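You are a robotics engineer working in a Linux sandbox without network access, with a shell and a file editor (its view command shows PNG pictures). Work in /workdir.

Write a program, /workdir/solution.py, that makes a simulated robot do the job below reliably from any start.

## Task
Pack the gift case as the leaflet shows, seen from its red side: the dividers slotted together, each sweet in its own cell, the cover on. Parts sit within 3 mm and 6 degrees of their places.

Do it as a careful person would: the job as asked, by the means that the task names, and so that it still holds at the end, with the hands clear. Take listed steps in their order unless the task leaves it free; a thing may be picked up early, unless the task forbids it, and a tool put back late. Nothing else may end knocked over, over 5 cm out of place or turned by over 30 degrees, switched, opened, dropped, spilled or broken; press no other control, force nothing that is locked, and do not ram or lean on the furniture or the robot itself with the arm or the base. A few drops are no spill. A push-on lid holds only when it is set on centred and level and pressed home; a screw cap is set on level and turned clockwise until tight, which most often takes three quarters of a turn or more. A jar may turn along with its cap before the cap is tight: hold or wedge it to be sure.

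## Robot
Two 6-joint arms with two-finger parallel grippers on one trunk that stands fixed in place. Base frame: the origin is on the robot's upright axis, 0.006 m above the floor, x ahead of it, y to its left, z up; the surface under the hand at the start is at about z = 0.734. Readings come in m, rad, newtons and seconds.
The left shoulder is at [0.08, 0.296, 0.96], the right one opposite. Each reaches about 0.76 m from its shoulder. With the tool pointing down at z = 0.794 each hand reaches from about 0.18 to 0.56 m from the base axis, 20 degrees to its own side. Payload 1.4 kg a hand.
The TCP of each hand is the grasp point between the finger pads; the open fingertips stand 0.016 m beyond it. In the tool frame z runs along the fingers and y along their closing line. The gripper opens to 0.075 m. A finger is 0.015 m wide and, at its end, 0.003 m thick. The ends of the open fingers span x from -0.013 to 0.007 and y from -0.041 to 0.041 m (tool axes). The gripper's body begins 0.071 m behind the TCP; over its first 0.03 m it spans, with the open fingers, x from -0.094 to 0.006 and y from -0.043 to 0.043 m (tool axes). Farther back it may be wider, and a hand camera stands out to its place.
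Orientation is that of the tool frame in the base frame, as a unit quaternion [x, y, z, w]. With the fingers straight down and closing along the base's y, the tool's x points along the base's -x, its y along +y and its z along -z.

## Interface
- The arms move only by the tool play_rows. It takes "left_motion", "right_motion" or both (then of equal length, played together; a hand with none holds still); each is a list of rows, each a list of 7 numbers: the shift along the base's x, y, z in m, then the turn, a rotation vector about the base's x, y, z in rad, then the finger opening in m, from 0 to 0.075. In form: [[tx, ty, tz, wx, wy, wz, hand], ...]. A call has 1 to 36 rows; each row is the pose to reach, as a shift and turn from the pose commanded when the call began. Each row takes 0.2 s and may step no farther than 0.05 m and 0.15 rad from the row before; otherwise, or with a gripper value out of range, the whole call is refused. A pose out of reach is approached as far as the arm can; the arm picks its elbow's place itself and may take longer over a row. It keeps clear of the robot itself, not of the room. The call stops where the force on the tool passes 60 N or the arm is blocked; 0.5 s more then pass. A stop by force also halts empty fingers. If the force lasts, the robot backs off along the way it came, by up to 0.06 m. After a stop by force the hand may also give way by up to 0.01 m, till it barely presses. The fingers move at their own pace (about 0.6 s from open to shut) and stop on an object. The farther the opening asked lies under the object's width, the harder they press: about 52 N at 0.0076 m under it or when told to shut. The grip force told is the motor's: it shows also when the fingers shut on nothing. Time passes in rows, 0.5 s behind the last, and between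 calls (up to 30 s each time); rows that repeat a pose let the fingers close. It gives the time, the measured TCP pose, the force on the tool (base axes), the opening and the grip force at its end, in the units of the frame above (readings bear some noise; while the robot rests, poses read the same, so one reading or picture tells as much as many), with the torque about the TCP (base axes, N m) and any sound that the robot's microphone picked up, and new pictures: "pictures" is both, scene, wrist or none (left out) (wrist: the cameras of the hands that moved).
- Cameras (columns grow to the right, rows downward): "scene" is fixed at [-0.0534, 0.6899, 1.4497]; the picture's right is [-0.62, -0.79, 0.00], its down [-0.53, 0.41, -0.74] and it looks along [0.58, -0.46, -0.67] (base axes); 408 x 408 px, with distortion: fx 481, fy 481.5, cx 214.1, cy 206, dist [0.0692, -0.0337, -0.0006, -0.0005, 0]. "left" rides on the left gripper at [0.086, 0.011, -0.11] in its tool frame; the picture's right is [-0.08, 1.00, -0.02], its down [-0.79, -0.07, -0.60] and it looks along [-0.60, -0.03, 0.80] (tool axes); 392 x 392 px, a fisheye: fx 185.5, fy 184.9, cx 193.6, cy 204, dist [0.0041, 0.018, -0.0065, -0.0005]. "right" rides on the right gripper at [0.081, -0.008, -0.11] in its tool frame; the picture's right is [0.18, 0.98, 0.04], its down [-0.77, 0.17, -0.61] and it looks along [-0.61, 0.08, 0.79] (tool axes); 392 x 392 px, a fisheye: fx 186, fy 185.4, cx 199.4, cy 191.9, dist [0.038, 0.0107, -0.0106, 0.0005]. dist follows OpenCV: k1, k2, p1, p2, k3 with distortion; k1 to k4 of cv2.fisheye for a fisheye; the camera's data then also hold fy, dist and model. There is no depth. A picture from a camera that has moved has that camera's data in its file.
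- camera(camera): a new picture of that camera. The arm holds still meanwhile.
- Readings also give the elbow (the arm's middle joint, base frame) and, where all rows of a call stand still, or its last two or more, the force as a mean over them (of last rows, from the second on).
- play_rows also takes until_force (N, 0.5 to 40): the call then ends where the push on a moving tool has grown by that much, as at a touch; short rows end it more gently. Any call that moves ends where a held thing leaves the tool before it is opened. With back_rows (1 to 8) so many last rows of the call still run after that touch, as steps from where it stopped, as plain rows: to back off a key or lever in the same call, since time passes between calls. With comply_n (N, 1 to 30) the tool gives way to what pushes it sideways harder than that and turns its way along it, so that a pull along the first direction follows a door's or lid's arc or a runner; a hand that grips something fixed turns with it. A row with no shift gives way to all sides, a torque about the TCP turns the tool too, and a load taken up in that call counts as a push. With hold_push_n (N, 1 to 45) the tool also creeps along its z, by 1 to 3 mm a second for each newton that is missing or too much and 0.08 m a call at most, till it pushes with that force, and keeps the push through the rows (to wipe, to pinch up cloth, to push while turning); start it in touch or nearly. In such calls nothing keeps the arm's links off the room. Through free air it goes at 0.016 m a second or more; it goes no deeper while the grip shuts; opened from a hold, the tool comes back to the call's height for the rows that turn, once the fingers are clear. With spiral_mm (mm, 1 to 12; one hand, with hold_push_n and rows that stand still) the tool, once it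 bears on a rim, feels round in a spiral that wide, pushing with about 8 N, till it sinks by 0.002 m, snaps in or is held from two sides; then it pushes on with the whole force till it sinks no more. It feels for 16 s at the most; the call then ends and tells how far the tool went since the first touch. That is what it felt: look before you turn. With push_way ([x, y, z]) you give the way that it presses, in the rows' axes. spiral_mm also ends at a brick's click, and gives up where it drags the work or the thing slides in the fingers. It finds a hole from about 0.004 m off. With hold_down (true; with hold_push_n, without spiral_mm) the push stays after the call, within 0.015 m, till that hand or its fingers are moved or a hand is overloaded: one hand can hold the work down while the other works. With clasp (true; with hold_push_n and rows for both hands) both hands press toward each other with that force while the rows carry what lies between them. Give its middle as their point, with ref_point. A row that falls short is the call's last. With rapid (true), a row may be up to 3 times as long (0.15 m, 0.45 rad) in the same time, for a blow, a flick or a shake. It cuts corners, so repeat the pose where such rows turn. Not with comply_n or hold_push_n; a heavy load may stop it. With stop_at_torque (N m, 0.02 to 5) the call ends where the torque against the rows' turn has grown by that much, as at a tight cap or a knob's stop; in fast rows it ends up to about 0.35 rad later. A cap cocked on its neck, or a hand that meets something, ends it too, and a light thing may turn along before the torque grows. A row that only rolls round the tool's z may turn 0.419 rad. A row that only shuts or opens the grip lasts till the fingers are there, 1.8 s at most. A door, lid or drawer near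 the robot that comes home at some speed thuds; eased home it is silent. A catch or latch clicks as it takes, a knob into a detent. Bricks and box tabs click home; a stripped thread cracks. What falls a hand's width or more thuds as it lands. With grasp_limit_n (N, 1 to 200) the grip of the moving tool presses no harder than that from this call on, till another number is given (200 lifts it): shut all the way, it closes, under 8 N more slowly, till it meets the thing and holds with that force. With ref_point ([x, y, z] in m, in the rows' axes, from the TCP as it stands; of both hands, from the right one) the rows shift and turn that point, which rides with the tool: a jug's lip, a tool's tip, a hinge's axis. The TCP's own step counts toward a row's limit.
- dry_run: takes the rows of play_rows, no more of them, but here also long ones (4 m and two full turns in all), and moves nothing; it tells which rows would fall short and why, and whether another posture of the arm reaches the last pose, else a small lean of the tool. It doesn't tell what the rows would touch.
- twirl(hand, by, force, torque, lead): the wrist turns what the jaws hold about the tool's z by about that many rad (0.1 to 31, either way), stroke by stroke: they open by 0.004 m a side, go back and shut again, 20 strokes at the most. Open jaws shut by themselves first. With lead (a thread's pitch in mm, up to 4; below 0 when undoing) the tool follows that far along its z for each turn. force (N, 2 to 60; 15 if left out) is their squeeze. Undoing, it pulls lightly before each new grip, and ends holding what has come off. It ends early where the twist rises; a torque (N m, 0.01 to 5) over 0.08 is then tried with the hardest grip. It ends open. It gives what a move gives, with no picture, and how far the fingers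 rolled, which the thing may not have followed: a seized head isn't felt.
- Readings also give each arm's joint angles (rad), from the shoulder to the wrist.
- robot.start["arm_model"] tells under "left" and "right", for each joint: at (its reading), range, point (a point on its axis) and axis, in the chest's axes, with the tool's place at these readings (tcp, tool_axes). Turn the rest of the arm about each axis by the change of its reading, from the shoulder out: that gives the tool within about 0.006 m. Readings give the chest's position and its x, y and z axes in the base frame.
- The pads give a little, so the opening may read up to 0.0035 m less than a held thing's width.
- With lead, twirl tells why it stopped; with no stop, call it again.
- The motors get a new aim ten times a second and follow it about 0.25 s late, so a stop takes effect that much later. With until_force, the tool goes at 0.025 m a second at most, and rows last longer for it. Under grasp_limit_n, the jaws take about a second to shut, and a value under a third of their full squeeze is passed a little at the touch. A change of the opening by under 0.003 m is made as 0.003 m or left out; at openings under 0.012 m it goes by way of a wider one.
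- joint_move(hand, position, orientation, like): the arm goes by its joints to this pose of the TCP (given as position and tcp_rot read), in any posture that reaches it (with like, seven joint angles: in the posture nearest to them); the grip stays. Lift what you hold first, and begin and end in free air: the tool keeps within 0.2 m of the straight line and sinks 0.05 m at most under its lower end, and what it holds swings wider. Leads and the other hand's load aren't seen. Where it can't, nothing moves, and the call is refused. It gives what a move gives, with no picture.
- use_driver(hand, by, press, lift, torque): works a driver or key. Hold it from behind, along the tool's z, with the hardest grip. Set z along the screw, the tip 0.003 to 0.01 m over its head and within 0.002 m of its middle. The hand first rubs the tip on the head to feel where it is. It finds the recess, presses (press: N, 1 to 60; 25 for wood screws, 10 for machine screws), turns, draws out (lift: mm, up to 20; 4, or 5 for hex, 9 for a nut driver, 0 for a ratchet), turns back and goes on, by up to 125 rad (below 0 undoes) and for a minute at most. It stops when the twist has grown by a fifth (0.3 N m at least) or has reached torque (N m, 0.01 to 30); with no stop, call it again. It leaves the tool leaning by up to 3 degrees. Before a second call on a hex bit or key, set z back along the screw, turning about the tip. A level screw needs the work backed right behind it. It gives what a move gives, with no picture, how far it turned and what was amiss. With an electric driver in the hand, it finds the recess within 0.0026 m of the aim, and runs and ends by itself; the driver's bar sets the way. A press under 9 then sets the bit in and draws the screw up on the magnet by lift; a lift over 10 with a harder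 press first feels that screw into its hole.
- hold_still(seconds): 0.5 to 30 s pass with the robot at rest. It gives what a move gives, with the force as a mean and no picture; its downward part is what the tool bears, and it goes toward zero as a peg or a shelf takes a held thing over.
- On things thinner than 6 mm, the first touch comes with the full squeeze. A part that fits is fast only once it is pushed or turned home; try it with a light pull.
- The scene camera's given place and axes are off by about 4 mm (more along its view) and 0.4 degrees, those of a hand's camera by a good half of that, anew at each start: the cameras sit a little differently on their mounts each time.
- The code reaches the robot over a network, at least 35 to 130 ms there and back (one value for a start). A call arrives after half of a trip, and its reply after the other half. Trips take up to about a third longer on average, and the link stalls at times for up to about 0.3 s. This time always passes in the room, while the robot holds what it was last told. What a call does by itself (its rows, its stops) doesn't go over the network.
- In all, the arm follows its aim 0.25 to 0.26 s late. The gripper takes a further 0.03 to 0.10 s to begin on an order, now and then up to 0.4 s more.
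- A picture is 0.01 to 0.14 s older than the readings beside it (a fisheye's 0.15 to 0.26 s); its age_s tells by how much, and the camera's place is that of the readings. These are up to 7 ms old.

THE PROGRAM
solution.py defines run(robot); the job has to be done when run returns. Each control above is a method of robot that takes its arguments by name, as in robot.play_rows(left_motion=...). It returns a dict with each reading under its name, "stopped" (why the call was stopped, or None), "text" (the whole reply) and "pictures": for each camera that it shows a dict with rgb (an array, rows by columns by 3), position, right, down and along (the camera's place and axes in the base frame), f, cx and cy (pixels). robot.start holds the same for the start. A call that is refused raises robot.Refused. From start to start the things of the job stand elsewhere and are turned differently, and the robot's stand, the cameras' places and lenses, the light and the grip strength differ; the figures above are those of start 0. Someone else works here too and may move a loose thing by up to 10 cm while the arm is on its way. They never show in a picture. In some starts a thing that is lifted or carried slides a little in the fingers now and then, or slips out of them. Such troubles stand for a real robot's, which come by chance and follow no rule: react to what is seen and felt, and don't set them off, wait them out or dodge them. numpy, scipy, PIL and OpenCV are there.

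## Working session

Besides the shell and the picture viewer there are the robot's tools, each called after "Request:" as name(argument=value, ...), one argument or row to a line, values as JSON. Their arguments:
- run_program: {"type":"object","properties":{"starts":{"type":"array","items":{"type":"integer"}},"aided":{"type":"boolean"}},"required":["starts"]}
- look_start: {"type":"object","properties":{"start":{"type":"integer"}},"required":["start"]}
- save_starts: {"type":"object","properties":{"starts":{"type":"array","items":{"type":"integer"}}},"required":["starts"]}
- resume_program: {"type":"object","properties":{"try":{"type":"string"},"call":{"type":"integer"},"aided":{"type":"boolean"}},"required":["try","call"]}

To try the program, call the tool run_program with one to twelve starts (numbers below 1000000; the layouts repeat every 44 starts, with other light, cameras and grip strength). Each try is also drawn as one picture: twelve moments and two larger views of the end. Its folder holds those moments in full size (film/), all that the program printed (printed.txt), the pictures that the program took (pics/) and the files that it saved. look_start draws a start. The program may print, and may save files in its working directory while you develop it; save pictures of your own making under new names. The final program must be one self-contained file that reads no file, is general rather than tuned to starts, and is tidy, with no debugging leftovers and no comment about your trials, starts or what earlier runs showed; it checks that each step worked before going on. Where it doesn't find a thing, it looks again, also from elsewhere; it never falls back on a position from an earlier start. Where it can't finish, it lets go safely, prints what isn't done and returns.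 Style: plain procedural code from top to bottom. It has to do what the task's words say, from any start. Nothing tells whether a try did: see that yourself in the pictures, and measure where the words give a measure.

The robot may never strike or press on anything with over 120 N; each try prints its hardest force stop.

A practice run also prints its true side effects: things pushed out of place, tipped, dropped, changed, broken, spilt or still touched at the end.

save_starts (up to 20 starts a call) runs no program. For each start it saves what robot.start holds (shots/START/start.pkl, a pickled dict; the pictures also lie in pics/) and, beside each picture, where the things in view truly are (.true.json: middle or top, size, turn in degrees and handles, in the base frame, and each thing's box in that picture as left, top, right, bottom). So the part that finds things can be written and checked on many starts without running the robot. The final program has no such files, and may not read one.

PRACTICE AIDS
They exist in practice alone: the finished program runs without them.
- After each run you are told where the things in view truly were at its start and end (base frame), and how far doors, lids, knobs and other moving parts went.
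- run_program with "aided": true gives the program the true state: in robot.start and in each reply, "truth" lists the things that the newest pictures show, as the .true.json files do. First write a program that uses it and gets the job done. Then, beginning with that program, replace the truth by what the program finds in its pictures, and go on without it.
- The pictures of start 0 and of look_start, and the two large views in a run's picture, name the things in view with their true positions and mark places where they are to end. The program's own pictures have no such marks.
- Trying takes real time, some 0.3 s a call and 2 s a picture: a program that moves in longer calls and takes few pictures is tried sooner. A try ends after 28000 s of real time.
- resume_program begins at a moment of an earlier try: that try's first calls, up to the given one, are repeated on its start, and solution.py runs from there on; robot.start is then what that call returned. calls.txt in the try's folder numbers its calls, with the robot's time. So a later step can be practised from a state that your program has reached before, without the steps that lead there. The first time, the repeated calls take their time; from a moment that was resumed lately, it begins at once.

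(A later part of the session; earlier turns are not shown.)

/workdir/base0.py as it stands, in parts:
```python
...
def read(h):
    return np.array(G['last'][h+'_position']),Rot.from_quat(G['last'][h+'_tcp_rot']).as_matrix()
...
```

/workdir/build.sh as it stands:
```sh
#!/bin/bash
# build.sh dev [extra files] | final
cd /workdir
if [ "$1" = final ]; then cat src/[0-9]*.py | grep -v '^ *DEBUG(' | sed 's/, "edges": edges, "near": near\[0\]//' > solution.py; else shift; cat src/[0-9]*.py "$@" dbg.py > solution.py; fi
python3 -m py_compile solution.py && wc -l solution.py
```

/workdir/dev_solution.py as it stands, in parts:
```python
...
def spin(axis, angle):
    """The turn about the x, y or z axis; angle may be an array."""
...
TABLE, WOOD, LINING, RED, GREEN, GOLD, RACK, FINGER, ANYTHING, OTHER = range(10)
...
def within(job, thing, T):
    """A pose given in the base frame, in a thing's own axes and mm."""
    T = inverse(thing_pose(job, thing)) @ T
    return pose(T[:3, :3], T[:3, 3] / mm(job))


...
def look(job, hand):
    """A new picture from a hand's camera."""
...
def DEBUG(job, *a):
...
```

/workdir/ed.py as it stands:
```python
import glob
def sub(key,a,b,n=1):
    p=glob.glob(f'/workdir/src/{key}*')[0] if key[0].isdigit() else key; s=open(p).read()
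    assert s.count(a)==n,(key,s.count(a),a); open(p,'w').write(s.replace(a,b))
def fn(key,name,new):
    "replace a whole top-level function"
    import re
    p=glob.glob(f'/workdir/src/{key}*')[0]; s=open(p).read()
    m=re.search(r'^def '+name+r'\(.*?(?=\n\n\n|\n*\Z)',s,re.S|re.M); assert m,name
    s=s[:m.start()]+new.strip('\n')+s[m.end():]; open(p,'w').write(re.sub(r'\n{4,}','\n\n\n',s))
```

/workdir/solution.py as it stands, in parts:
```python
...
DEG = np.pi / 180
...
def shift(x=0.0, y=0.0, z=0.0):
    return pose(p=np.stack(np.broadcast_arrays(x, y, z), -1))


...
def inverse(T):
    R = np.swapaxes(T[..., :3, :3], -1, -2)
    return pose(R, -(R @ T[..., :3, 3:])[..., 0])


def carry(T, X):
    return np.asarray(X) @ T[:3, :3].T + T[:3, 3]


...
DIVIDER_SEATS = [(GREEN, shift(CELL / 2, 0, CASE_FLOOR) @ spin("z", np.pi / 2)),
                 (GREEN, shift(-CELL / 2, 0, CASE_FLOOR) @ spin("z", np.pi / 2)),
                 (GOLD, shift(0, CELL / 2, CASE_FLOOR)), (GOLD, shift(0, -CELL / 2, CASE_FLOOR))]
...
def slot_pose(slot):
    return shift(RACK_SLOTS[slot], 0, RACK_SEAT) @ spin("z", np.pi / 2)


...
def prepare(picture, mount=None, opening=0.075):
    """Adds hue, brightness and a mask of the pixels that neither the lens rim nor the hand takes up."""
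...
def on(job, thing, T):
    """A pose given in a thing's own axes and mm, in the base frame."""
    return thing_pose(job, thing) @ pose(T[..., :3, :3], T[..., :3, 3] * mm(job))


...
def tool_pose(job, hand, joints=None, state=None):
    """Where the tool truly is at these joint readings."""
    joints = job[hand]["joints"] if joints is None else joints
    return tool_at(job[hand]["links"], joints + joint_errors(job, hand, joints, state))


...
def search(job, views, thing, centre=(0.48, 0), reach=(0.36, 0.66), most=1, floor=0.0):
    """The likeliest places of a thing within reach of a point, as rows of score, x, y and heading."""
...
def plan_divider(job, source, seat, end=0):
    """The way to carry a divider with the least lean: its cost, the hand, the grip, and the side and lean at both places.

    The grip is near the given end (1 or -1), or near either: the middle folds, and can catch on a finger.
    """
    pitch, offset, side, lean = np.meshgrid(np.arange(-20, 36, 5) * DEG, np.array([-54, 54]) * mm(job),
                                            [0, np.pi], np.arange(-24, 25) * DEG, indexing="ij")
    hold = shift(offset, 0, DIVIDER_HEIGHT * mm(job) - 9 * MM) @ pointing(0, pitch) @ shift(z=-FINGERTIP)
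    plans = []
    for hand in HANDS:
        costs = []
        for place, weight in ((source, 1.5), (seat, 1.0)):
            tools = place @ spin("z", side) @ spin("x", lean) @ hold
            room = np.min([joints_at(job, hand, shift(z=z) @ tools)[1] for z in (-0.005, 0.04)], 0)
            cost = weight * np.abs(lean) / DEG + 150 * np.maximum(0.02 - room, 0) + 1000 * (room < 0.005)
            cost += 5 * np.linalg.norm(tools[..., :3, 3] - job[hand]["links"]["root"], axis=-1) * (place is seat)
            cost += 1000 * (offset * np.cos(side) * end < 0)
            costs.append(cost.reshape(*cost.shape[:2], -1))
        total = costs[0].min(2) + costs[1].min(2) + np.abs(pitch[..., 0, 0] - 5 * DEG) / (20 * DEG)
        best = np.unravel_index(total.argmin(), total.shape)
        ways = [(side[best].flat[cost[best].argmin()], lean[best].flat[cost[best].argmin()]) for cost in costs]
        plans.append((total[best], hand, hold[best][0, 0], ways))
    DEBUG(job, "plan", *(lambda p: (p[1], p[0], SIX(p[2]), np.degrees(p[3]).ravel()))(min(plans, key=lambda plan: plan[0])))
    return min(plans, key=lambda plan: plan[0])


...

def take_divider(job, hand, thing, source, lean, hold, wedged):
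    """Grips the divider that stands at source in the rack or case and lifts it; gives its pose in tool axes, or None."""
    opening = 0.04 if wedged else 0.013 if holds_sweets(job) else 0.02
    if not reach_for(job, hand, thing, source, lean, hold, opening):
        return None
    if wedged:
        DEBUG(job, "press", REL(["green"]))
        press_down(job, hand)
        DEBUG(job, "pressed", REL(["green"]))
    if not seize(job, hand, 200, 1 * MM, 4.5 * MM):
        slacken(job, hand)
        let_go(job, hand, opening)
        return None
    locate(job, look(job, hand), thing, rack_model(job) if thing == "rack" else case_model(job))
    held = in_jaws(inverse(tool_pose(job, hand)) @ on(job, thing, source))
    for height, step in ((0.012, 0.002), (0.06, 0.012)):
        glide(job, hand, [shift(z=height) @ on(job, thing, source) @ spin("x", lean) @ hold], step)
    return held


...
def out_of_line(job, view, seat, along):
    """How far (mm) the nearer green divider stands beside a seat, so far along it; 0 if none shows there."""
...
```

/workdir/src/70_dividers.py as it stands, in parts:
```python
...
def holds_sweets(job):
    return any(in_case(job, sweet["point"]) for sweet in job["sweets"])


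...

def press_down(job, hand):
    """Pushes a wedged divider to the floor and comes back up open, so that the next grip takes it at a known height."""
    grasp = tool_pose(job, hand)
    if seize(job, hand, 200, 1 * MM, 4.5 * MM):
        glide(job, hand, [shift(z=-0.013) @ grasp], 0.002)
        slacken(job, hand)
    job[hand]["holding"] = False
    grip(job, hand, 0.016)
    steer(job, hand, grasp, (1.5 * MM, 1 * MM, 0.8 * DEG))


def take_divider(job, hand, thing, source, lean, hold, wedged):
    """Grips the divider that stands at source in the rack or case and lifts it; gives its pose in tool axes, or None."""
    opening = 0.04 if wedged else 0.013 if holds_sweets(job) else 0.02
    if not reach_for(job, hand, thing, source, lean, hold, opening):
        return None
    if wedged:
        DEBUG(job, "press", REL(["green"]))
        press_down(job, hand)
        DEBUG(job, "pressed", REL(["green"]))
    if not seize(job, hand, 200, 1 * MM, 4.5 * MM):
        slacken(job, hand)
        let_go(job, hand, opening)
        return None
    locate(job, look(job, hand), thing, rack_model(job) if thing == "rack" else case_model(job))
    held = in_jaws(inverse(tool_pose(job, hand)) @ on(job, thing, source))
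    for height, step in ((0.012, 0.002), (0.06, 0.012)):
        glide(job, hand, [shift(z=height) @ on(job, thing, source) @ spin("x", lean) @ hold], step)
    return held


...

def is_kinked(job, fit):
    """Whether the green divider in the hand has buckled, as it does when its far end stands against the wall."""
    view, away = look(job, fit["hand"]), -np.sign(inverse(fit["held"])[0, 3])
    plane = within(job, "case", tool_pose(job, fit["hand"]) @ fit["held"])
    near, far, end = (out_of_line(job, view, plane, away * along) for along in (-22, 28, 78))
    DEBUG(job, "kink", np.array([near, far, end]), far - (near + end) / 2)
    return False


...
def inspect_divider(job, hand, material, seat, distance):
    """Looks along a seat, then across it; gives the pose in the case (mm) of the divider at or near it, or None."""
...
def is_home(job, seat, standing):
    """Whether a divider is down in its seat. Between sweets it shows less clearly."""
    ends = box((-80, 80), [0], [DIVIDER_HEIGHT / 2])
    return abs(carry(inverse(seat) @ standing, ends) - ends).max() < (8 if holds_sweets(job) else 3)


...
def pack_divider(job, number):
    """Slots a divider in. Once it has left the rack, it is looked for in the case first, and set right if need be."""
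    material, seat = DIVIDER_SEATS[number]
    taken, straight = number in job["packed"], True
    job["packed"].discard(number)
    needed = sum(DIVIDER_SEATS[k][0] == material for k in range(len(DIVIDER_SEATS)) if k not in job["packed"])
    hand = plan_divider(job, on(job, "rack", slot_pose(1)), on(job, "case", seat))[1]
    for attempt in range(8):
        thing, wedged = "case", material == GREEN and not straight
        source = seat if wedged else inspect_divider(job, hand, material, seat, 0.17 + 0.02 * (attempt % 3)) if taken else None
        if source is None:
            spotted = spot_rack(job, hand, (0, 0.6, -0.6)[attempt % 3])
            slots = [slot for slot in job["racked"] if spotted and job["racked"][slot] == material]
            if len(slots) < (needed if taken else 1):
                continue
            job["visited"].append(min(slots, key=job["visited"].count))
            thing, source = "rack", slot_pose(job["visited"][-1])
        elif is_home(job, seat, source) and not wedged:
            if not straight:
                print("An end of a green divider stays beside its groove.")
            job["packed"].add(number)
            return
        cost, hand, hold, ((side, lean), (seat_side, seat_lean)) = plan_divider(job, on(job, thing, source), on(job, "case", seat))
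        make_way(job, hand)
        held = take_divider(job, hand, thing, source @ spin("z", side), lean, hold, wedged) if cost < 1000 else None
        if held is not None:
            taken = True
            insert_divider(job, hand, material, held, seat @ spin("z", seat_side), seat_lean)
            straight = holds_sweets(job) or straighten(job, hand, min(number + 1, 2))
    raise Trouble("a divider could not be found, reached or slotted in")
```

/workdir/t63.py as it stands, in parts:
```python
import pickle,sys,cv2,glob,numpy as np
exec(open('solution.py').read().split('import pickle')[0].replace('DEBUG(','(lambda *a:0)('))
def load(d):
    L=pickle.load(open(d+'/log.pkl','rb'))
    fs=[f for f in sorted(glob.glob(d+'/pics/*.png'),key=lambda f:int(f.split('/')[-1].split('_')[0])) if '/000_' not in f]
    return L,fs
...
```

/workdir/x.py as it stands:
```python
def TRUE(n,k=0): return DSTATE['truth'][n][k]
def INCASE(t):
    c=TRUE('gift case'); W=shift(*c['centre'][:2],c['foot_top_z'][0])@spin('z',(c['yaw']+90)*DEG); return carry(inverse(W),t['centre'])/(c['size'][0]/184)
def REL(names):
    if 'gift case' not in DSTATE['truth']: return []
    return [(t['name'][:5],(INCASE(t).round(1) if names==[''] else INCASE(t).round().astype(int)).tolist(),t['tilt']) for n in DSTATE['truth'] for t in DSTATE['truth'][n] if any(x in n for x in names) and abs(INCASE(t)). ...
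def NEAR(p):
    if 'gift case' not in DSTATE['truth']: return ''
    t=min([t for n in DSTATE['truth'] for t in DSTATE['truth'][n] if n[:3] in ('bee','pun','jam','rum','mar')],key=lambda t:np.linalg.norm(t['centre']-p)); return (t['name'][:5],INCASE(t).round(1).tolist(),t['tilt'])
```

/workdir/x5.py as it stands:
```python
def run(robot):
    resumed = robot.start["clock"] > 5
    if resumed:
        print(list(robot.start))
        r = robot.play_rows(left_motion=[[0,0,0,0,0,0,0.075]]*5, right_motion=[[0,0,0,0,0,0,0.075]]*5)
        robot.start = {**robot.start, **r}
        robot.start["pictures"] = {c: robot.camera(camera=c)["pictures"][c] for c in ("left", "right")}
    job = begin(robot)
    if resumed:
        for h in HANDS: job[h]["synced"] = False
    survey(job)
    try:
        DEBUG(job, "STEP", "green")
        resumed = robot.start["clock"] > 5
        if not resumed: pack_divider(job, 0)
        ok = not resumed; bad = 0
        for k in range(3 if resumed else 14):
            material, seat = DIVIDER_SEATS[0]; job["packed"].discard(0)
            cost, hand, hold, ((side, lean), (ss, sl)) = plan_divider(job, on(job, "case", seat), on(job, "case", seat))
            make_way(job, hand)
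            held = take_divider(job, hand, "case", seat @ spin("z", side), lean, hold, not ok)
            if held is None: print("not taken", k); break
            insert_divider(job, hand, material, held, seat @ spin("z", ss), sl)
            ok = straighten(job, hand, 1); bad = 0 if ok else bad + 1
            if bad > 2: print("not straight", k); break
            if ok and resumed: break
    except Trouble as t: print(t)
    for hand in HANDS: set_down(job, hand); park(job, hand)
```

View /workdir/v/a.png

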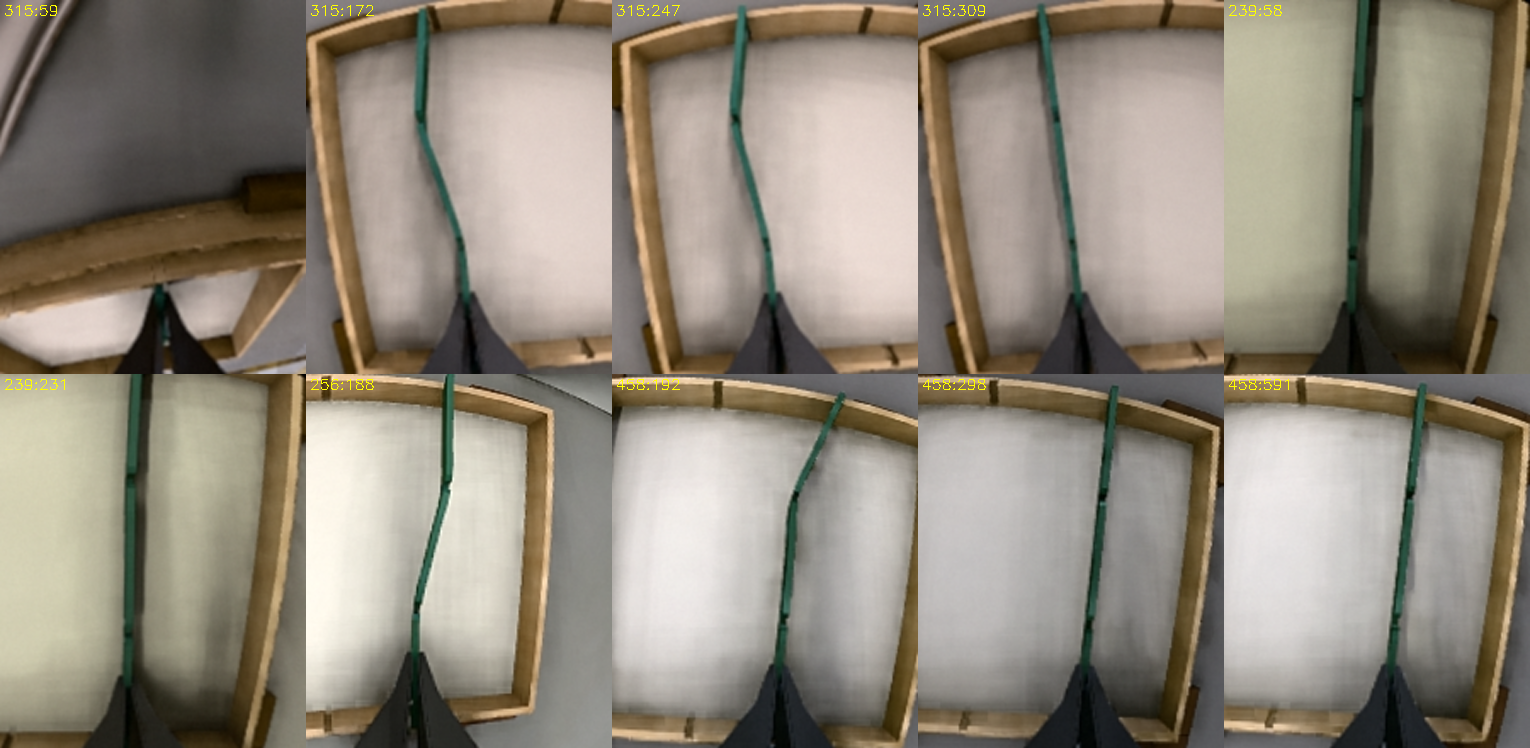

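```bash
cd /workdir && cat t72.py | head -30; grep -n "def prepare" -A22 src/30_edges.py; grep -n "def likeness" -A14 src/*.py; grep -n "def pixels" -A6 src/*.py;  grep -n "def within" -A8 src/*.py
```

```text
import glob,re,sys,numpy as np
np.set_printoptions(precision=1,suppress=True,linewidth=200)
lim=float(sys.argv[2])
for f in sorted(glob.glob('runs/'+sys.argv[1]+'_*/dbg.txt')):
    pl='';E=[]
    for l in open(f):
        if '] places' in l: pl=' '.join(l.split('places')[1].split())
        m=re.match(r"\[(\d+)\] result \((\d), (\d)\) (\S+) \[(.*?)\] (\S+) \('(\w+)\s?\w*', \[(.*?)\]",l)
        if m:
            a=np.array(m[5].split(),float)[:2]; t=np.array(m[8].split(','),float)[:2]; E.append(a-t)
            if np.linalg.norm(a-t)>lim: print('  ',f[5:-8],m[1],m[2],m[3],m[7],a,t,pl)
    if E and len(sys.argv)>3: print(f[5:-8],len(E),np.median(E,0),np.std(E,0))
8:def prepare(picture, mount=None, opening=0.075):
9-    """Adds hue, brightness and a mask of the pixels that neither the lens rim nor the hand takes up."""
10-    view = dict(picture, image=picture["rgb"].astype(np.float32))
11-    height, width = view["image"].shape[:2]
12-    hidden = np.zeros((height, width), np.uint8)
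13-    hidden[[0, -1]] = hidden[:, [0, -1]] = 1
14-    if mount is not None:
15-        v, u = np.mgrid[:height, :width]
16-        hidden[np.hypot(u - view["cx"], v - view["cy"]) > LENS_RIM * view["f"]] = 1
17-        for corners in hand_solids(opening):
18-            paint(hidden, view, carry(inverse(mount), corners))
19-    view["free"] = (cv2.dilate(hidden, cv2.getStructuringElement(cv2.MORPH_ELLIPSE, (7, 7))) == 0).astype(np.float32)
20-    looks = looks_of(cv2.GaussianBlur(view["image"], (0, 0), 0.7))
21-    plain = looks[(view["free"] > 0) & (looks[..., 2] > 3.7) & (looks[..., 2] < 5.45) & (np.abs(looks[..., :2]).max(2) < 0.45)]
22-    grey = np.median(plain, 0) if len(plain) else np.array([0, 0, 4.8])
23-    for reach in (0.12, 0.07, 0.05):
24-        near = plain[np.linalg.norm((plain - grey)[:, :2], axis=1) < reach]
25-        grey = np.median(near, 0) if len(near) else grey
26-    view["looks"], view["grey"] = (looks - grey).astype(np.float32), grey
27-    return view
28-
29-
30-def looks_of(colour):
src/60_search.py:7:def likeness(looks, trait):
src/60_search.py-8-    """Near 1 where the looks have this trait, or are those of this material, and near 0 elsewhere."""
src/60_search.py-9-    if trait == "warm":
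src/60_search.py-10-        return np.clip((looks[..., 0] - looks[..., 1] - 0.2) / 0.25, 0, 1)
src/60_search.py-11-    if trait in ("tinted", "plain"):
src/60_search.py-12-        return np.interp(looks[..., 0] - looks[..., 1], [0.15, 0.35], [trait == "plain", trait == "tinted"])
src/60_search.py-13-    if trait == "red":
src/60_search.py-14-        return np.clip((looks[..., 0] + 0.3 * np.minimum(looks[..., 1], 0) - 0.25) / 0.3, 0, 1)
src/60_search.py-15-    if trait == "green":
src/60_search.py-16-        return np.clip((-looks[..., 0] - 0.05) / 0.25, 0, 1)
src/60_search.py-17-    if trait == "yellow":
src/60_search.py-18-        return np.clip(-looks[..., 1] / 0.3, -0.3, 1)
src/60_search.py-19-    if trait == SEAL:
src/60_search.py-20-        return np.clip((-looks[..., 1] - 0.5) / 0.4, 0, 1) * resemblance(looks[..., :1], 0.1 - 0.08 * looks[..., 1:2], 0.1)
src/60_search.py-21-    if trait == RUM:
src/40_estimate.py:116:def pixels(job, view, points):
src/40_estimate.py-117-    return project(view, carry(inverse(eye_pose(job, view)), points))
src/40_estimate.py-118-
src/40_estimate.py-119-
src/40_estimate.py-120-def locate(job, view, thing, model, least=0.35, hints=(), again=True):
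src/40_estimate.py-121-    """Fits a thing's model to the newest view and, if it is found there, corrects the estimates: in two steps if by much.
src/40_estimate.py-122-
src/40_estimate.py:81:def within(job, thing, T):
src/40_estimate.py-82-    """A pose given in the base frame, in a thing's own axes and mm."""
src/40_estimate.py-83-    T = inverse(thing_pose(job, thing)) @ T
src/40_estimate.py-84-    return pose(T[:3, :3], T[:3, 3] / mm(job))
src/40_estimate.py-85-
src/40_estimate.py-86-
src/40_estimate.py-87-def joint_errors(job, hand, joints, state=None):
src/40_estimate.py-88-    """How far the joints truly stand from these readings; the tool's shift and turn fade as the arm stretches."""
src/40_estimate.py-89-    links, own = job[hand]["links"], (job["state"] if state is None else state)[..., SLOT[hand]:SLOT[hand] + 18]
```

```bash
cd /workdir && cat > t75.py <<'E'
import sys,glob,pickle,cv2,numpy as np,re
from solution import *
for d in sorted(glob.glob('runs/'+sys.argv[1]+'*')):
    log=pickle.load(open(d+'/log.pkl','rb')); pics=[p for p in sorted(glob.glob(d+'/pics/*.png'),key=lambda p:int(p.split('/')[-1].split('_')[0])) if not p.split('/')[-1].startswith('000')]
    print(d)
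    txt=open(d+'/dbg.txt').read()
    for l,p in zip(log,pics):
        if l['who']!='is_kinked': continue
        job=l['job']; h=l['view']['hand']
        v=prepare(dict(l['view'],rgb=cv2.imread(p)[...,::-1]),job[h]['mount'],job[h]['width'])
        seat=DIVIDER_SEATS[0][1]
        g=carry(inverse(on(job,'case',seat)),tool_pose(job,h)[:3,3]); away=-np.sign(g[0])
        plan=[m for m in re.finditer(r"\[(\d+)\] plan (.*)",txt) if int(m[1])<l['call']][-1][2]
        print(l['call'],h,(g*1000).round(1),np.array([out_of_line(job,v,seat@shift(z=g[2]*1000-26),away*a) for a in (-22,28,70,78)]),' '.join(plan.split()))
E
python3 t75.py 072; echo; for f in runs/06[0-9]_*/dbg.txt; do sed -n '/STEP green/,/STEP gold/p' $f | grep -A1 "slots" | grep plan ; done | sed 's/[][]/ /g' | awk '{print ($5>0?"vis":"hid"), $14<0?-$14:$14}' | sort -k1,1 -k2n | uniq -c
```

```text
runs/072_start239
58 right [-60.4  -0.2  28.9] [-0.4   0.17 -0.48  0.  ] right 3.617 [ 59.55 0. 27.99 -0. -170.01 -0. ] [ 0. 0. 180. 0.]
91 right [-60.8  -0.4  27.6] [-0.97 -0.29 -0.47 -0.76] right 3.785 [ 61.03 0. 27.74 -0. -165.01 -0. ] [180. 0. 180. 0.]
121 right [-62.5   0.4  28.5] [0.08 0.47 0.14 0.  ] right 3.783 [ 61.04 0. 27.74 -0. -165.01 -0. ] [180. 0. 180. 0.]
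148 right [-58.9   0.2  27.3] [-0.11  0.33  0.01  0.  ] right 3.695 [ 59.67 0. 28.04 -0. -170.01 -0. ] [180. 0. 180. 0.]
175 right [-60.5   1.   27.5] [0.58 1.   0.49 0.  ] right 3.78 [ 59.69 0. 28.05 -0. -170.01 -0. ] [180. 0. 180. 0.]
202 right [-60.1   0.5  27.9] [ 0.18  0.32 -0.18 -0.36] right 3.781 [ 61.08 0. 27.75 -0. -165.01 -0. ] [180. 0. 180. 0.]
231 right [-58.8  -0.7  28.2] [-1.01  0.11 -0.51  0.  ] right 3.725 [ 59.73 0. 28.06 -0. -170.01 -0. ] [180. 0. 180. 0.]
260 right [-59.3   0.1  26.7] [-0.39  0.01 -0.75  0.  ] right 3.649 [ 59.73 0. 28.06 -0. -170.01 -0. ] [180. 0. 180. 0.]
287 right [-60.1   0.2  28.9] [-0.08  0.44 -0.19  0.  ] right 3.666 [ 59.73 0. 28.06 -0. -170.01 -0. ] [180. 0. 180. 0.]
313 right [-60.1  -0.9  28.1] [-1.38 -1.01 -1.47  0.  ] right 3.663 [ 59.73 0. 28.06 -0. -170.01 -0. ] [180. 0. 180. 0.]
343 right [-59.4   0.1  30.1] [-0.4  -0.14 -0.92  0.  ] right 3.672 [ 59.73 0. 28.06 -0. -170.01 -0. ] [180. 0. 180. 0.]
372 right [-60.    0.1  26.2] [-0.49 -0.04 -0.89  0.  ] right 3.689 [ 59.72 0. 28.06 -0. -170.01 -0. ] [180. 0. 180. 0.]
406 right [-61.6   0.3  27.8] [-0.28  0.07  0.    0.  ] right 3.684 [ 59.7 0. 28.05 -0. -170.01 -0. ] [180. 0. 180. 0.]
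436 right [-61.   -1.1  30.4] [-1.46 -1.67  0.    0.  ] right 3.668 [ 59.69 0. 28.05 -0. -170.01 -0. ] [180. 0. 180. 0.]
465 right [-60.2   0.9  29.1] [ 0.56  0.66  0.02 -0.3 ] right 3.78 [ 61.06 0. 27.75 -0. -165.01 -0. ] [180. 0. 180. 0.]
runs/072_start256
81 right [-59.5   6.3  40.8] [2.42 2.62 2.77 2.48] right 19.38 [ 57.65 0. 25.56 -0. -160.01 -0. ] [ 0. 0. 180. 13.]
188 right [-55.3   5.1  39.5] [ 0.01 -9.56 -8.69 -8.27] right 40.76 [ 57.67 0. 25.56 -0. -160.01 -0. ] [180. 13. 180. 13.]
runs/072_start315
59 left [67.   3.7 29.4] [3.63 0.   0.   0.  ] left 11.09 [-66.15 0. 25.42 0. 145.01 0. ] [180. 0. 180. 5.]
137 left [63.8  2.3 34.6] [0.87 0.78 1.01 0.92] left 17.91 [ 62.6 0. 27.4 -0. -160.01 -0. ] [ 0. -4. 0. -4.]
172 left [62.1  2.  34.5] [-0.28 -9.67 -4.86 -4.44] left 17.67 [ 62.58 0. 27.4 -0. -160.01 -0. ] [ 0. -4. 0. -4.]
217 left [61.6  0.8 33.7] [-0.7  -0.23  0.19  0.2 ] left 17.68 [ 62.57 0. 27.39 -0. -160.01 -0. ] [ 0. -4. 0. -4.]
247 left [61.   0.7 35.3] [-1.53 -8.34 -2.21 -1.14] left 17.61 [ 62.58 0. 27.4 -0. -160.01 -0. ] [ 0. -4. 0. -4.]
309 left [61.5  2.1 34.7] [ 0.68  0.1  -0.24 -0.38] left 17.66 [ 62.66 0. 27.43 -0. -160.01 -0. ] [ 0. -4. 0. -4.]
339 left [63.4  1.8 35.6] [ 0.45  0.17  0.05 -0.15] left 17.57 [ 62.64 0. 27.42 -0. -160.01 -0. ] [ 0. -4. 0. -4.]
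369 left [61.2  1.5 34. ] [0.16 0.26 0.54 0.58] left 17.49 [ 62.64 0. 27.42 -0. -160.01 -0. ] [ 0. -4. 0. -4.]
399 left [60.3  2.9 35.8] [ 0.99 -6.61 -1.78 -0.84] left 17.54 [ 62.64 0. 27.42 -0. -160.01 -0. ] [ 0. -4. 0. -4.]
465 left [61.   0.7 33. ] [-0.94 -0.47  0.13  0.4 ] left 17.75 [ 62.63 0. 27.42 -0. -160.01 -0. ] [ 0. -4. 0. -4.]
495 left [60.4  1.1 37.7] [-0.9  -7.85 -1.59 -0.69] left 17.68 [ 62.62 0. 27.41 -0. -160.01 -0. ] [ 0. -4. 0. -4.]
561 left [60.4  1.6 33. ] [-0.72 -9.2  -3.78 -2.89] left 17.72 [ 62.61 0. 27.41 -0. -160.01 -0. ] [ 0. -4. 0. -4.]
613 left [61.8  1.3 35.3] [-0.08 -0.02  0.29  0.22] left 17.71 [ 62.62 0. 27.41 -0. -160.01 -0. ] [ 0. -4. 0. -4.]
642 left [61.6  0.6 35.1] [-1.57 -8.32 -1.9  -0.85] left 17.65 [ 62.62 0. 27.41 -0. -160.01 -0. ] [ 0. -4. 0. -4.]
704 left [59.5  1.7 35.2] [0.2  0.21 0.6  0.64] left 17.82 [ 62.58 0. 27.4 -0. -160.01 -0. ] [ 0. -4. 0. -4.]
runs/072_start458
64 right [-58.5   3.9  35.8] [1.17 1.49 1.29 1.21] right 14.14 [ 55.3 0. 24.68 -0. -160.01 -0. ] [ 0. 0. 180. 8.]
192 right [-52.5   4.1  35.8] [ 2.01  3.5  -7.32 -9.54] right 27.83 [ 55.28 0. 24.67 -0. -160.01 -0. ] [180. 8. 180. 8.]
298 right [-55.7   3.7  37.3] [1.17 1.6  1.54 1.5 ] right 27.75 [ 55.37 0. 24.7 -0. -160.01 -0. ] [180. 8. 180. 8.]
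341 right [-55.3   3.4  36.1] [1.32 1.53 1.07 0.99] right 25.88 [ 55.38 0. 24.7 -0. -160.01 -0. ] [180. 7. 180. 7.]
374 right [-56.1   2.8  36.3] [0.15 0.48 0.25 0.27] right 26.22 [ 55.35 0. 24.69 -0. -160.01 -0. ] [180. 7. 180. 7.]
407 right [-55.4   3.2  36.6] [0.64 0.81 0.67 0.71] right 26.21 [ 55.34 0. 24.69 -0. -160.01 -0. ] [180. 7. 180. 7.]
437 right [-55.2   3.2  36.3] [0.61 0.77 0.37 0.36] right 26.3 [ 55.32 0. 24.68 -0. -160.01 -0. ] [180. 7. 180. 7.]
466 right [-54.6   3.2  36.5] [0.73 0.97 0.73 0.7 ] right 26.09 [ 55.27 0. 24.66 -0. -160.01 -0. ] [180. 7. 180. 7.]
498 right [-54.4   3.2  36.4] [0.7  0.95 0.71 0.74] right 25.86 [ 55.25 0. 24.66 -0. -160.01 -0. ] [180. 7. 180. 7.]
526 right [-55.4   3.3  36.4] [0.92 1.22 0.88 0.96] right 25.89 [ 55.23 0. 24.65 -0. -160.01 -0. ] [180. 7. 180. 7.]
561 right [-56.3   2.9  36.5] [0.62 0.79 0.42 0.39] right 25.8 [ 55.22 0. 24.64 -0. -160.01 -0. ] [180. 7. 180. 7.]
591 right [-56.6   2.5  36.4] [ 0.08  0.2  -0.2  -0.26] right 25.79 [ 55.22 0. 24.64 -0. -160.01 -0. ] [180. 7. 180. 7.]
622 right [-56.3   2.9  38.5] [0.81 0.96 0.26 0.02] right 25.74 [ 55.21 0. 24.64 -0. -160.01 -0. ] [180. 7. 180. 7.]
651 right [-55.8   3.1  36.9] [0.72 0.99 0.75 0.78] right 25.88 [ 55.2 0. 24.64 -0. -160.01 -0. ] [180. 7. 180. 7.]
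681 right [-55.1   2.5  36.3] [-0.26  0.15  0.03 -0.04] right 25.89 [ 55.19 0. 24.63 -0. -160.01 -0. ] [180. 7. 180. 7.]

     20 hid 0.
      2 hid 4.
     13 vis 0.
      1 vis 8.
      1 vis 13.
```

```bash
cd /workdir && cat t64.py; cat > t76.py <<'E'
import sys,glob,pickle,re,numpy as np
import solution as S
src=open('solution.py').read()
m=re.search(r'^def plan_divider\(.*?(?=\n\n\n)',src,re.S|re.M)[0]
m=m.replace("/ (20 * DEG)","/ (20 * DEG) + PEN * (offset[..., 0, 0] < 0)")
exec(m,S.__dict__)
seen=set()
for d in sorted(glob.glob('runs/0[3-6]*'))[::-1]:
    lay=int(d.split('start')[1])%44
    if lay in seen: continue
    try: log=pickle.load(open(d+'/log.pkl','rb'))
    except Exception: continue
    L=[l for l in log if l['who']=='take_divider']
    if len(L)<1: continue
    job=L[0]['job']
    try:
        out=[]
        for k,slot in enumerate([s for s in job['racked'] if job['racked'][s]==S.GREEN][:2]):
            for S.PEN in (0,100):
                p=S.plan_divider(job,S.on(job,'rack',S.slot_pose(slot)),S.on(job,'case',S.DIVIDER_SEATS[k][1]))
                out.append('%s %5.1f %s r%3d s%3d'%(p[1][0],p[0],'vis' if p[2][0,3]>0 else 'hid',np.degrees(p[3][0][1]).round(),np.degrees(p[3][1][1]).round()))
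        seen.add(lay); print('%2d'%lay,' | '.join(out))
    except Exception as e: print(d,repr(e)[:60])
E
python3 t76.py | sort -n
```

```text
import glob,re,sys,numpy as np
n=0
for f in sorted(glob.glob('runs/'+sys.argv[1]+'_*/dbg.txt')):
    out=[];step=''
    for l in open(f):
        if '] STEP' in l: step=l.split()[2][:2]
        m=re.match(r'\[(\d+)\] ends \[(.*?)\]',l)
        if m:
            v=np.array(m[2].split(),float); n+=step=='gr'
            if v.max()>2.7: out.append(f'{step}{m[1]}:{v.round().astype(int).tolist()}'.replace(' ',''))
    if out: print(f[5:-8],*out)
print(n)
 0 l 1065.7 vis r  0 s-16 | l 1065.7 vis r  0 s-16 | l 1050.3 vis r  0 s -6 | l 1050.3 vis r  0 s -6
 1 l 1049.9 hid r  0 s  0 | l 1062.2 vis r  0 s 12 | l 1043.1 hid r  0 s  0 | l 1045.7 vis r  0 s  0
 2 r  19.6 vis r  0 s 13 | r  19.6 vis r  0 s 13 | r   6.3 vis r  0 s  0 | r   6.3 vis r  0 s  0
 3 l 1057.9 vis r  0 s -8 | l 1057.9 vis r  0 s -8 | l 1043.4 vis r  0 s  0 | l 1043.4 vis r  0 s  0
 4 l 1057.4 vis r  0 s -7 | l 1057.4 vis r  0 s -7 | l 1043.2 vis r  0 s  0 | l 1043.2 vis r  0 s  0
 5 l   3.8 hid r  0 s  0 | l   3.8 vis r  0 s  0 | l   3.5 vis r  0 s  0 | l   3.5 vis r  0 s  0
 6 l 1056.0 vis r  0 s -6 | l 1056.0 vis r  0 s -6 | l 1042.8 vis r  0 s  0 | l 1042.8 vis r  0 s  0
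 7 l  10.4 hid r  0 s  4 | r  25.7 vis r  0 s 19 | l   3.7 hid r  0 s  0 | r  11.4 vis r  0 s  5
 8 l 1059.8 vis r  0 s-10 | l 1059.8 vis r  0 s-10 | l 1045.2 vis r  0 s -1 | l 1045.2 vis r  0 s -1
 9 l 1069.5 hid r  0 s 19 | l 1169.5 hid r  0 s 19 | l 1052.8 hid r  0 s  7 | r 1060.4 vis r  0 s 16
10 l 1061.4 vis r  0 s-12 | l 1061.4 vis r  0 s-12 | l 1045.8 vis r  0 s -1 | l 1045.8 vis r  0 s -1
11 l 1047.9 vis r  0 s  0 | l 1047.9 vis r  0 s  0 | l 1041.8 hid r  0 s  0 | l 1041.8 vis r  0 s  0
12 l 1058.4 vis r  0 s -8 | l 1058.4 vis r  0 s -8 | l 1043.2 vis r  0 s  0 | l 1043.2 vis r  0 s  0
13 l   3.2 hid r  0 s  0 | r   5.3 vis r  0 s  0 | l   3.2 hid r  0 s  0 | r   6.2 vis r  0 s  0
14 l 1056.5 vis r  0 s -7 | l 1056.5 vis r  0 s -7 | l 1043.3 vis r  0 s  0 | l 1043.3 vis r  0 s  0
15 l 1064.3 vis r  0 s-14 | l 1064.3 vis r  0 s-14 | l 1047.2 vis r  0 s -2 | l 1047.2 vis r  0 s -2
16 l   4.1 hid r  0 s  0 | r   5.6 vis r  0 s  0 | r   3.2 hid r  0 s  0 | r   4.5 vis r  0 s  0
17 l 1048.5 vis r  0 s  0 | l 1048.5 vis r  0 s  0 | r 1042.5 vis r  0 s  0 | r 1042.5 vis r  0 s  0
18 r  14.2 vis r  0 s  8 | r  14.2 vis r  0 s  8 | r   4.2 vis r  0 s  0 | r   4.2 vis r  0 s  0
19 r   3.5 vis r  0 s  0 | r   3.5 vis r  0 s  0 | r   2.5 hid r  0 s  0 | r   2.5 vis r  0 s  0
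20 l 1047.8 hid r  0 s  0 | l 1057.0 vis r  0 s  7 | l 1042.7 hid r  0 s  0 | l 1043.7 vis r  0 s  0
22 l 1061.5 vis r  0 s-11 | l 1061.5 vis r  0 s-11 | l 1044.8 vis r  0 s -1 | l 1044.8 vis r  0 s -1
23 l 2066.9 vis r  0 s  0 | l 2066.9 vis r  0 s  0 | l 1059.8 vis r  0 s-14 | l 1059.8 vis r  0 s-14
25 l 1046.5 vis r  0 s  0 | l 1046.5 vis r  0 s  0 | l 1041.6 hid r  0 s  0 | l 1041.6 vis r  0 s  0
26 l 1054.6 hid r  0 s  5 | l 1055.0 vis r  0 s -5 | l 1043.3 hid r  0 s  0 | l 1044.1 vis r  0 s  0
28 l 1047.2 vis r  0 s  0 | l 1047.2 vis r  0 s  0 | l 1041.8 hid r  0 s  0 | l 1041.8 vis r  0 s  0
29 l 1044.2 vis r  0 s -1 | l 1044.2 vis r  0 s -1
31 l 1048.4 hid r  0 s  0 | l 1048.9 vis r  0 s  0 | l 1042.6 hid r  0 s  0 | l 1043.9 vis r  0 s  0
32 l 1048.5 vis r  0 s  0 | l 1048.5 vis r  0 s  0 | l 1042.1 vis r  0 s  0 | l 1042.1 vis r  0 s  0
33 l   4.1 hid r  0 s  0 | r  17.6 vis r  0 s 11 | l   3.3 hid r  0 s  0 | r  21.7 vis r  0 s-15
34 l 1070.9 hid r  0 s 20 | l 1170.9 hid r  0 s 20 | l 1053.1 hid r  0 s  7 | r 1063.3 vis r  0 s 18
35 l 1053.4 vis r  0 s -5 | l 1053.4 vis r  0 s -5 | l 1042.9 vis r  0 s  0 | l 1042.9 vis r  0 s  0
36 l 2072.2 vis r  0 s  0 | l 2072.2 vis r  0 s  0 | l 1069.2 vis r  0 s-24 | l 1069.2 vis r  0 s-24
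37 l 2067.3 vis r  0 s  0 | l 2067.3 vis r  0 s  0 | l 1059.7 vis r  0 s-14 | l 1059.7 vis r  0 s-14
38 r   3.6 vis r  0 s  0 | r   3.6 vis r  0 s  0 | r   2.6 hid r  0 s  0 | r   2.9 vis r  0 s  0
39 l 1070.4 hid r  0 s 20 | l 1170.4 hid r  0 s 20 | l 1054.3 vis r  0 s -9 | l 1054.3 vis r  0 s -9
40 l 2067.1 vis r  0 s  0 | l 2067.1 vis r  0 s  0 | l 1059.5 vis r  0 s-14 | l 1059.5 vis r  0 s-14
41 r   4.2 vis r  0 s  0 | r   4.2 vis r  0 s  0 | r   2.9 hid r  0 s  0 | r   4.2 vis r  0 s  0
42 r   3.3 vis r  0 s  0 | r   3.3 vis r  0 s  0 | r   2.5 hid r  0 s  0 | r   2.5 vis r  0 s  0
43 l 1053.3 vis r  0 s -8 | l 1053.3 vis r  0 s -8
```

```bash
cd /workdir && cat > t77.py <<'E'
import glob,re,sys,numpy as np,collections
C=collections.defaultdict(lambda:[0,0,0,set()])
for f in sorted(glob.glob('runs/'+sys.argv[1]+'_*/dbg.txt')):
    plan=None; fresh=False; step=''; tries=0
    for l in open(f):
        if '] STEP' in l: step=l.split()[2][:2]
        m=re.match(r'\[\d+\] plan \w+ \S+ \[(.*?)\] \[(.*?)\]',l)
        if m: last=(float(m[1].split()[0])>0,abs(float(m[2].split()[3]))>2)
        if re.match(r'\[\d+\] try\s*$',l): plan=last; fresh=True; tries+=1
        m=re.match(r'\[(\d+)\] ends \[(.*?)\]',l)
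        if m and fresh and step=='gr':
            v=np.array(m[2].split(),float); C[plan][0]+=1; C[plan][1]+=v.max()>2.7; C[plan][2]+=tries
            if v.max()>2.7: C[plan][3].add(f[5:-8])
        if m: fresh=False; tries=0
for k in C: print('vis,lean',k,C[k][:3],sorted(C[k][3]))
E
python3 t77.py '0[4-6]?'
```

```text
Traceback (most recent call last):
  File "/workdir/t77.py", line 8, in <module>
    if m: last=(float(m[1].split()[0])>0,abs(float(m[2].split()[3]))>2)
                                                   ~~~~~~~~~~~~^^^
IndexError: list index out of range
```

```bash
cd /workdir && sed -i 's/if m: last=(float/if m and len(m[2].split())==4: last=(float/; s/plan=None; fresh/last=None; plan=None; fresh/' t77.py && python3 t77.py '0[56]?'
```

```text
vis,lean (False, False) [162, np.int64(36), 162] ['055_start17', '055_start41', '057_start60', '057_start77', '058_start139', '058_start141', '058_start143', '064_start181', '064_start277', '064_start280', '064_start283', '064_start85', '067_start137', '067_start139', '067_start239', '067_start327', '067_start41', '067_start77']
vis,lean (True, False) [99, np.int64(21), 101] ['055_start19', '055_start39', '055_start41', '058_start133', '058_start137', '064_start181', '064_start85', '067_start137', '067_start239', '067_start41', '067_start77', '069_start262']
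vis,lean (True, True) [7, np.int64(1), 13] ['069_start458']
vis,lean (False, True) [8, np.int64(4), 14] ['064_start183', '067_start139']
```

```bash
cd /workdir && PYTHONPATH=. python3 - <<'E'
from ed import *
fn('70','is_kinked','''
def is_kinked(job, hand, held):
    """Whether the green divider in the hand is seen to have buckled, as it does when its far end has missed the groove."""
    if held[0, 3] < 0:
        return False
    view, away = look(job, hand), np.sign(held[0, 0])
    plane = within(job, "case", tool_pose(job, hand) @ held)
    near, notch, end = (out_of_line(job, view, plane, away * along) for along in (-20, 28, 74))
    DEBUG(job, "kink", np.array([near, notch, end]), notch - (near + end) / 2)
    return abs(notch - (near + end) / 2) > 3
''')
sub('70','is_kinked(job, fit)','is_kinked(job, hand, held)')
fn('70','press_down','')
sub('70','''    if wedged:
        DEBUG(job, "press", REL(["green"]))
        press_down(job, hand)
        DEBUG(job, "pressed", REL(["green"]))
''','')
sub('70','''def take_divider(job, hand, thing, source, lean, hold, wedged):''','''def take_divider(job, hand, thing, source, lean, hold, opening):''')
sub('70','''    opening = 0.04 if wedged else 0.013 if holds_sweets(job) else 0.02
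''','')
sub('70','''        thing, wedged = "case", material == GREEN and not straight
        source = seat if wedged else inspect_divider(job, hand, material, seat, 0.17 + 0.02 * (attempt % 3)) if taken else None
''','''        thing, source, wedged = "case", None, material == GREEN and not straight
        if taken:
            source = seat @ shift(z=5) if wedged else inspect_divider(job, hand, material, seat, 0.17 + 0.02 * (attempt % 3))
''')
sub('70','''        held = take_divider(job, hand, thing, source @ spin("z", side), lean, hold, wedged) if cost < 1000 else None
''','''        opening = 0.04 if wedged else 0.013 if holds_sweets(job) else 0.02
        held = take_divider(job, hand, thing, source @ spin("z", side), lean, hold, opening) if cost < 1000 else None
''')
sub('70','''elif is_home(job, seat, source) and not wedged:''','''elif is_home(job, seat, source):''')
sub('70','''    """Slots a divider in. Once it has left the rack, it is looked for in the case first, and set right if need be."""''','''    """Slots a divider in. Once it has left the rack, it is looked for in the case first, and set right if need be.

    One that stays bowed is wedged between the walls, above the floor; it is taken out and put in anew.
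    """''')
sub('x5.py','''take_divider(job, hand, "case", seat @ spin("z", side), lean, hold, not ok)''','''take_divider(job, hand, "case", seat @ shift(z=5 * (not ok)) @ spin("z", side), lean, hold, 0.02 if ok else 0.04)''')
sub('x5.py','        print(list(robot.start))\n','')
E
./build.sh dev x.py x5.py; sed -n '/^def pack_divider/,$p' src/70_dividers.py
```

```text
2050 solution.py
def pack_divider(job, number):
    """Slots a divider in. Once it has left the rack, it is looked for in the case first, and set right if need be.

    One that stays bowed is wedged between the walls, above the floor; it is taken out and put in anew.
    """
    material, seat = DIVIDER_SEATS[number]
    taken, straight = number in job["packed"], True
    job["packed"].discard(number)
    needed = sum(DIVIDER_SEATS[k][0] == material for k in range(len(DIVIDER_SEATS)) if k not in job["packed"])
    hand = plan_divider(job, on(job, "rack", slot_pose(1)), on(job, "case", seat))[1]
    for attempt in range(8):
        thing, source, wedged = "case", None, material == GREEN and not straight
        if taken:
            source = seat @ shift(z=5) if wedged else inspect_divider(job, hand, material, seat, 0.17 + 0.02 * (attempt % 3))
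        if source is None:
            spotted = spot_rack(job, hand, (0, 0.6, -0.6)[attempt % 3])
            slots = [slot for slot in job["racked"] if spotted and job["racked"][slot] == material]
            if len(slots) < (needed if taken else 1):
                continue
            job["visited"].append(min(slots, key=job["visited"].count))
            thing, source = "rack", slot_pose(job["visited"][-1])
        elif is_home(job, seat, source):
            if not straight:
                print("An end of a green divider stays beside its groove.")
            job["packed"].add(number)
            return
        cost, hand, hold, ((side, lean), (seat_side, seat_lean)) = plan_divider(job, on(job, thing, source), on(job, "case", seat))
        make_way(job, hand)
        opening = 0.04 if wedged else 0.013 if holds_sweets(job) else 0.02
        held = take_divider(job, hand, thing, source @ spin("z", side), lean, hold, opening) if cost < 1000 else None
        if held is not None:
            taken = True
            insert_divider(job, hand, material, held, seat @ spin("z", seat_side), seat_lean)
            straight = holds_sweets(job) or straighten(job, hand, min(number + 1, 2))
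    raise Trouble("a divider could not be found, reached or slotted in")
```

Request:
resume_program(
  try="069_start458",
  call=151,
  aided=true,
)

```text
start 458: the program ran to its end; ended at 686 s after 109 calls; force stops 0; side effects: none; picture: runs/073_start458/film.png
truly, at the start (base frame, m): green divider middle [0.43, -0.235, 0.745], turned -114.0 degrees; gold divider middle [0.481, -0.258, 0.745], turned -114.0 degrees; green divider middle [0.456, -0.246, 0.745], turned -114.0 degrees; gold divider middle [0.507, -0.269, 0.745], turned -114.0 degrees; beehive sweet middle [0.616, 0.28, 0.749], turned 79.0 degrees; punch cake middle [0.599, 0.144, 0.747], turned 120.0 degrees; jam biscuit middle [0.62, 0.234, 0.745], turned 127.0 degrees; rum ball middle [0.503, 0.319, 0.748], turned 11.0 degrees; marzipan dome middle [0.552, 0.187, 0.748], turned 53.0 degrees; punch cake middle [0.508, 0.228, 0.747], turned 63.0 degrees; jam biscuit middle [0.483, 0.155, 0.745], turned -121.0 degrees; rum ball middle [0.553, 0.291, 0.748], turned -125.0 degrees; beehive sweet middle [0.549, 0.246, 0.749], turned 157.0 degrees; clear cover middle [0.695, -0.411, 0.752], turned 76.0 degrees; divider rack middle [0.468, -0.252, 0.736], turned -114.0 degrees
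truly, at the end (base frame, m): green divider middle [0.623, -0.025, 0.744], turned 86.0 degrees; gold divider middle [0.481, -0.258, 0.745], turned -114.0 degrees; green divider middle [0.455, -0.246, 0.745], turned -114.0 degrees; gold divider middle [0.507, -0.269, 0.745], turned -114.0 degrees; beehive sweet middle [0.616, 0.28, 0.749], turned 79.0 degrees; punch cake middle [0.599, 0.144, 0.747], turned 120.0 degrees; jam biscuit middle [0.62, 0.234, 0.745], turned 127.0 degrees; rum ball middle [0.503, 0.319, 0.748], turned 11.0 degrees; marzipan dome middle [0.552, 0.187, 0.748], turned 53.0 degrees; punch cake middle [0.508, 0.228, 0.747], turned 63.0 degrees; jam biscuit middle [0.483, 0.155, 0.745], turned -121.0 degrees; rum ball middle [0.553, 0.291, 0.748], turned -125.0 degrees; beehive sweet middle [0.549, 0.246, 0.749], turned 157.0 degrees; clear cover middle [0.695, -0.411, 0.752], turned 76.0 degrees; divider rack middle [0.468, -0.252, 0.736], turned -114.0 degrees
```

```bash
cd /workdir && grep -E "\] +(kink|ends|try|result|fit held|plan)" runs/073_start458/dbg.txt | cut -c1-120
```

```text
[35] plan right 28.19 [  55.69    0.     24.82   -0.   -160.01   -0.  ] [180.   8. 180.   8.]
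[49]   fit held 0.85 195 [-1.65 -0.06 -0.02 -0.11 -0.01  0.22]
[49] try
[64] result False [('green', [27, -1, 37], 8)]
[66]   fit held 0.84 195 [-0.14  0.11 -0.03 -0.07  0.03 -0.09]
[66] try
[90] result False [('green', [27, -1, 34], 9)]
[92]   fit held 0.82 195 [-0.05  0.11 -0.03 -0.06  0.03 -0.2 ]
[92] try
[101] result True [('green', [27, -1, 30], 9)]
[103] kink [0.29 0.15 0.43] -0.2074
[108] ends [0.14 0.73 0.23] [('green', [28, -1, 15], 0)]
```

```bash
cd /workdir && sed -i 's/else 14/else 10/' x5.py && ./build.sh dev x.py x5.py
```

```text
2050 solution.py
```

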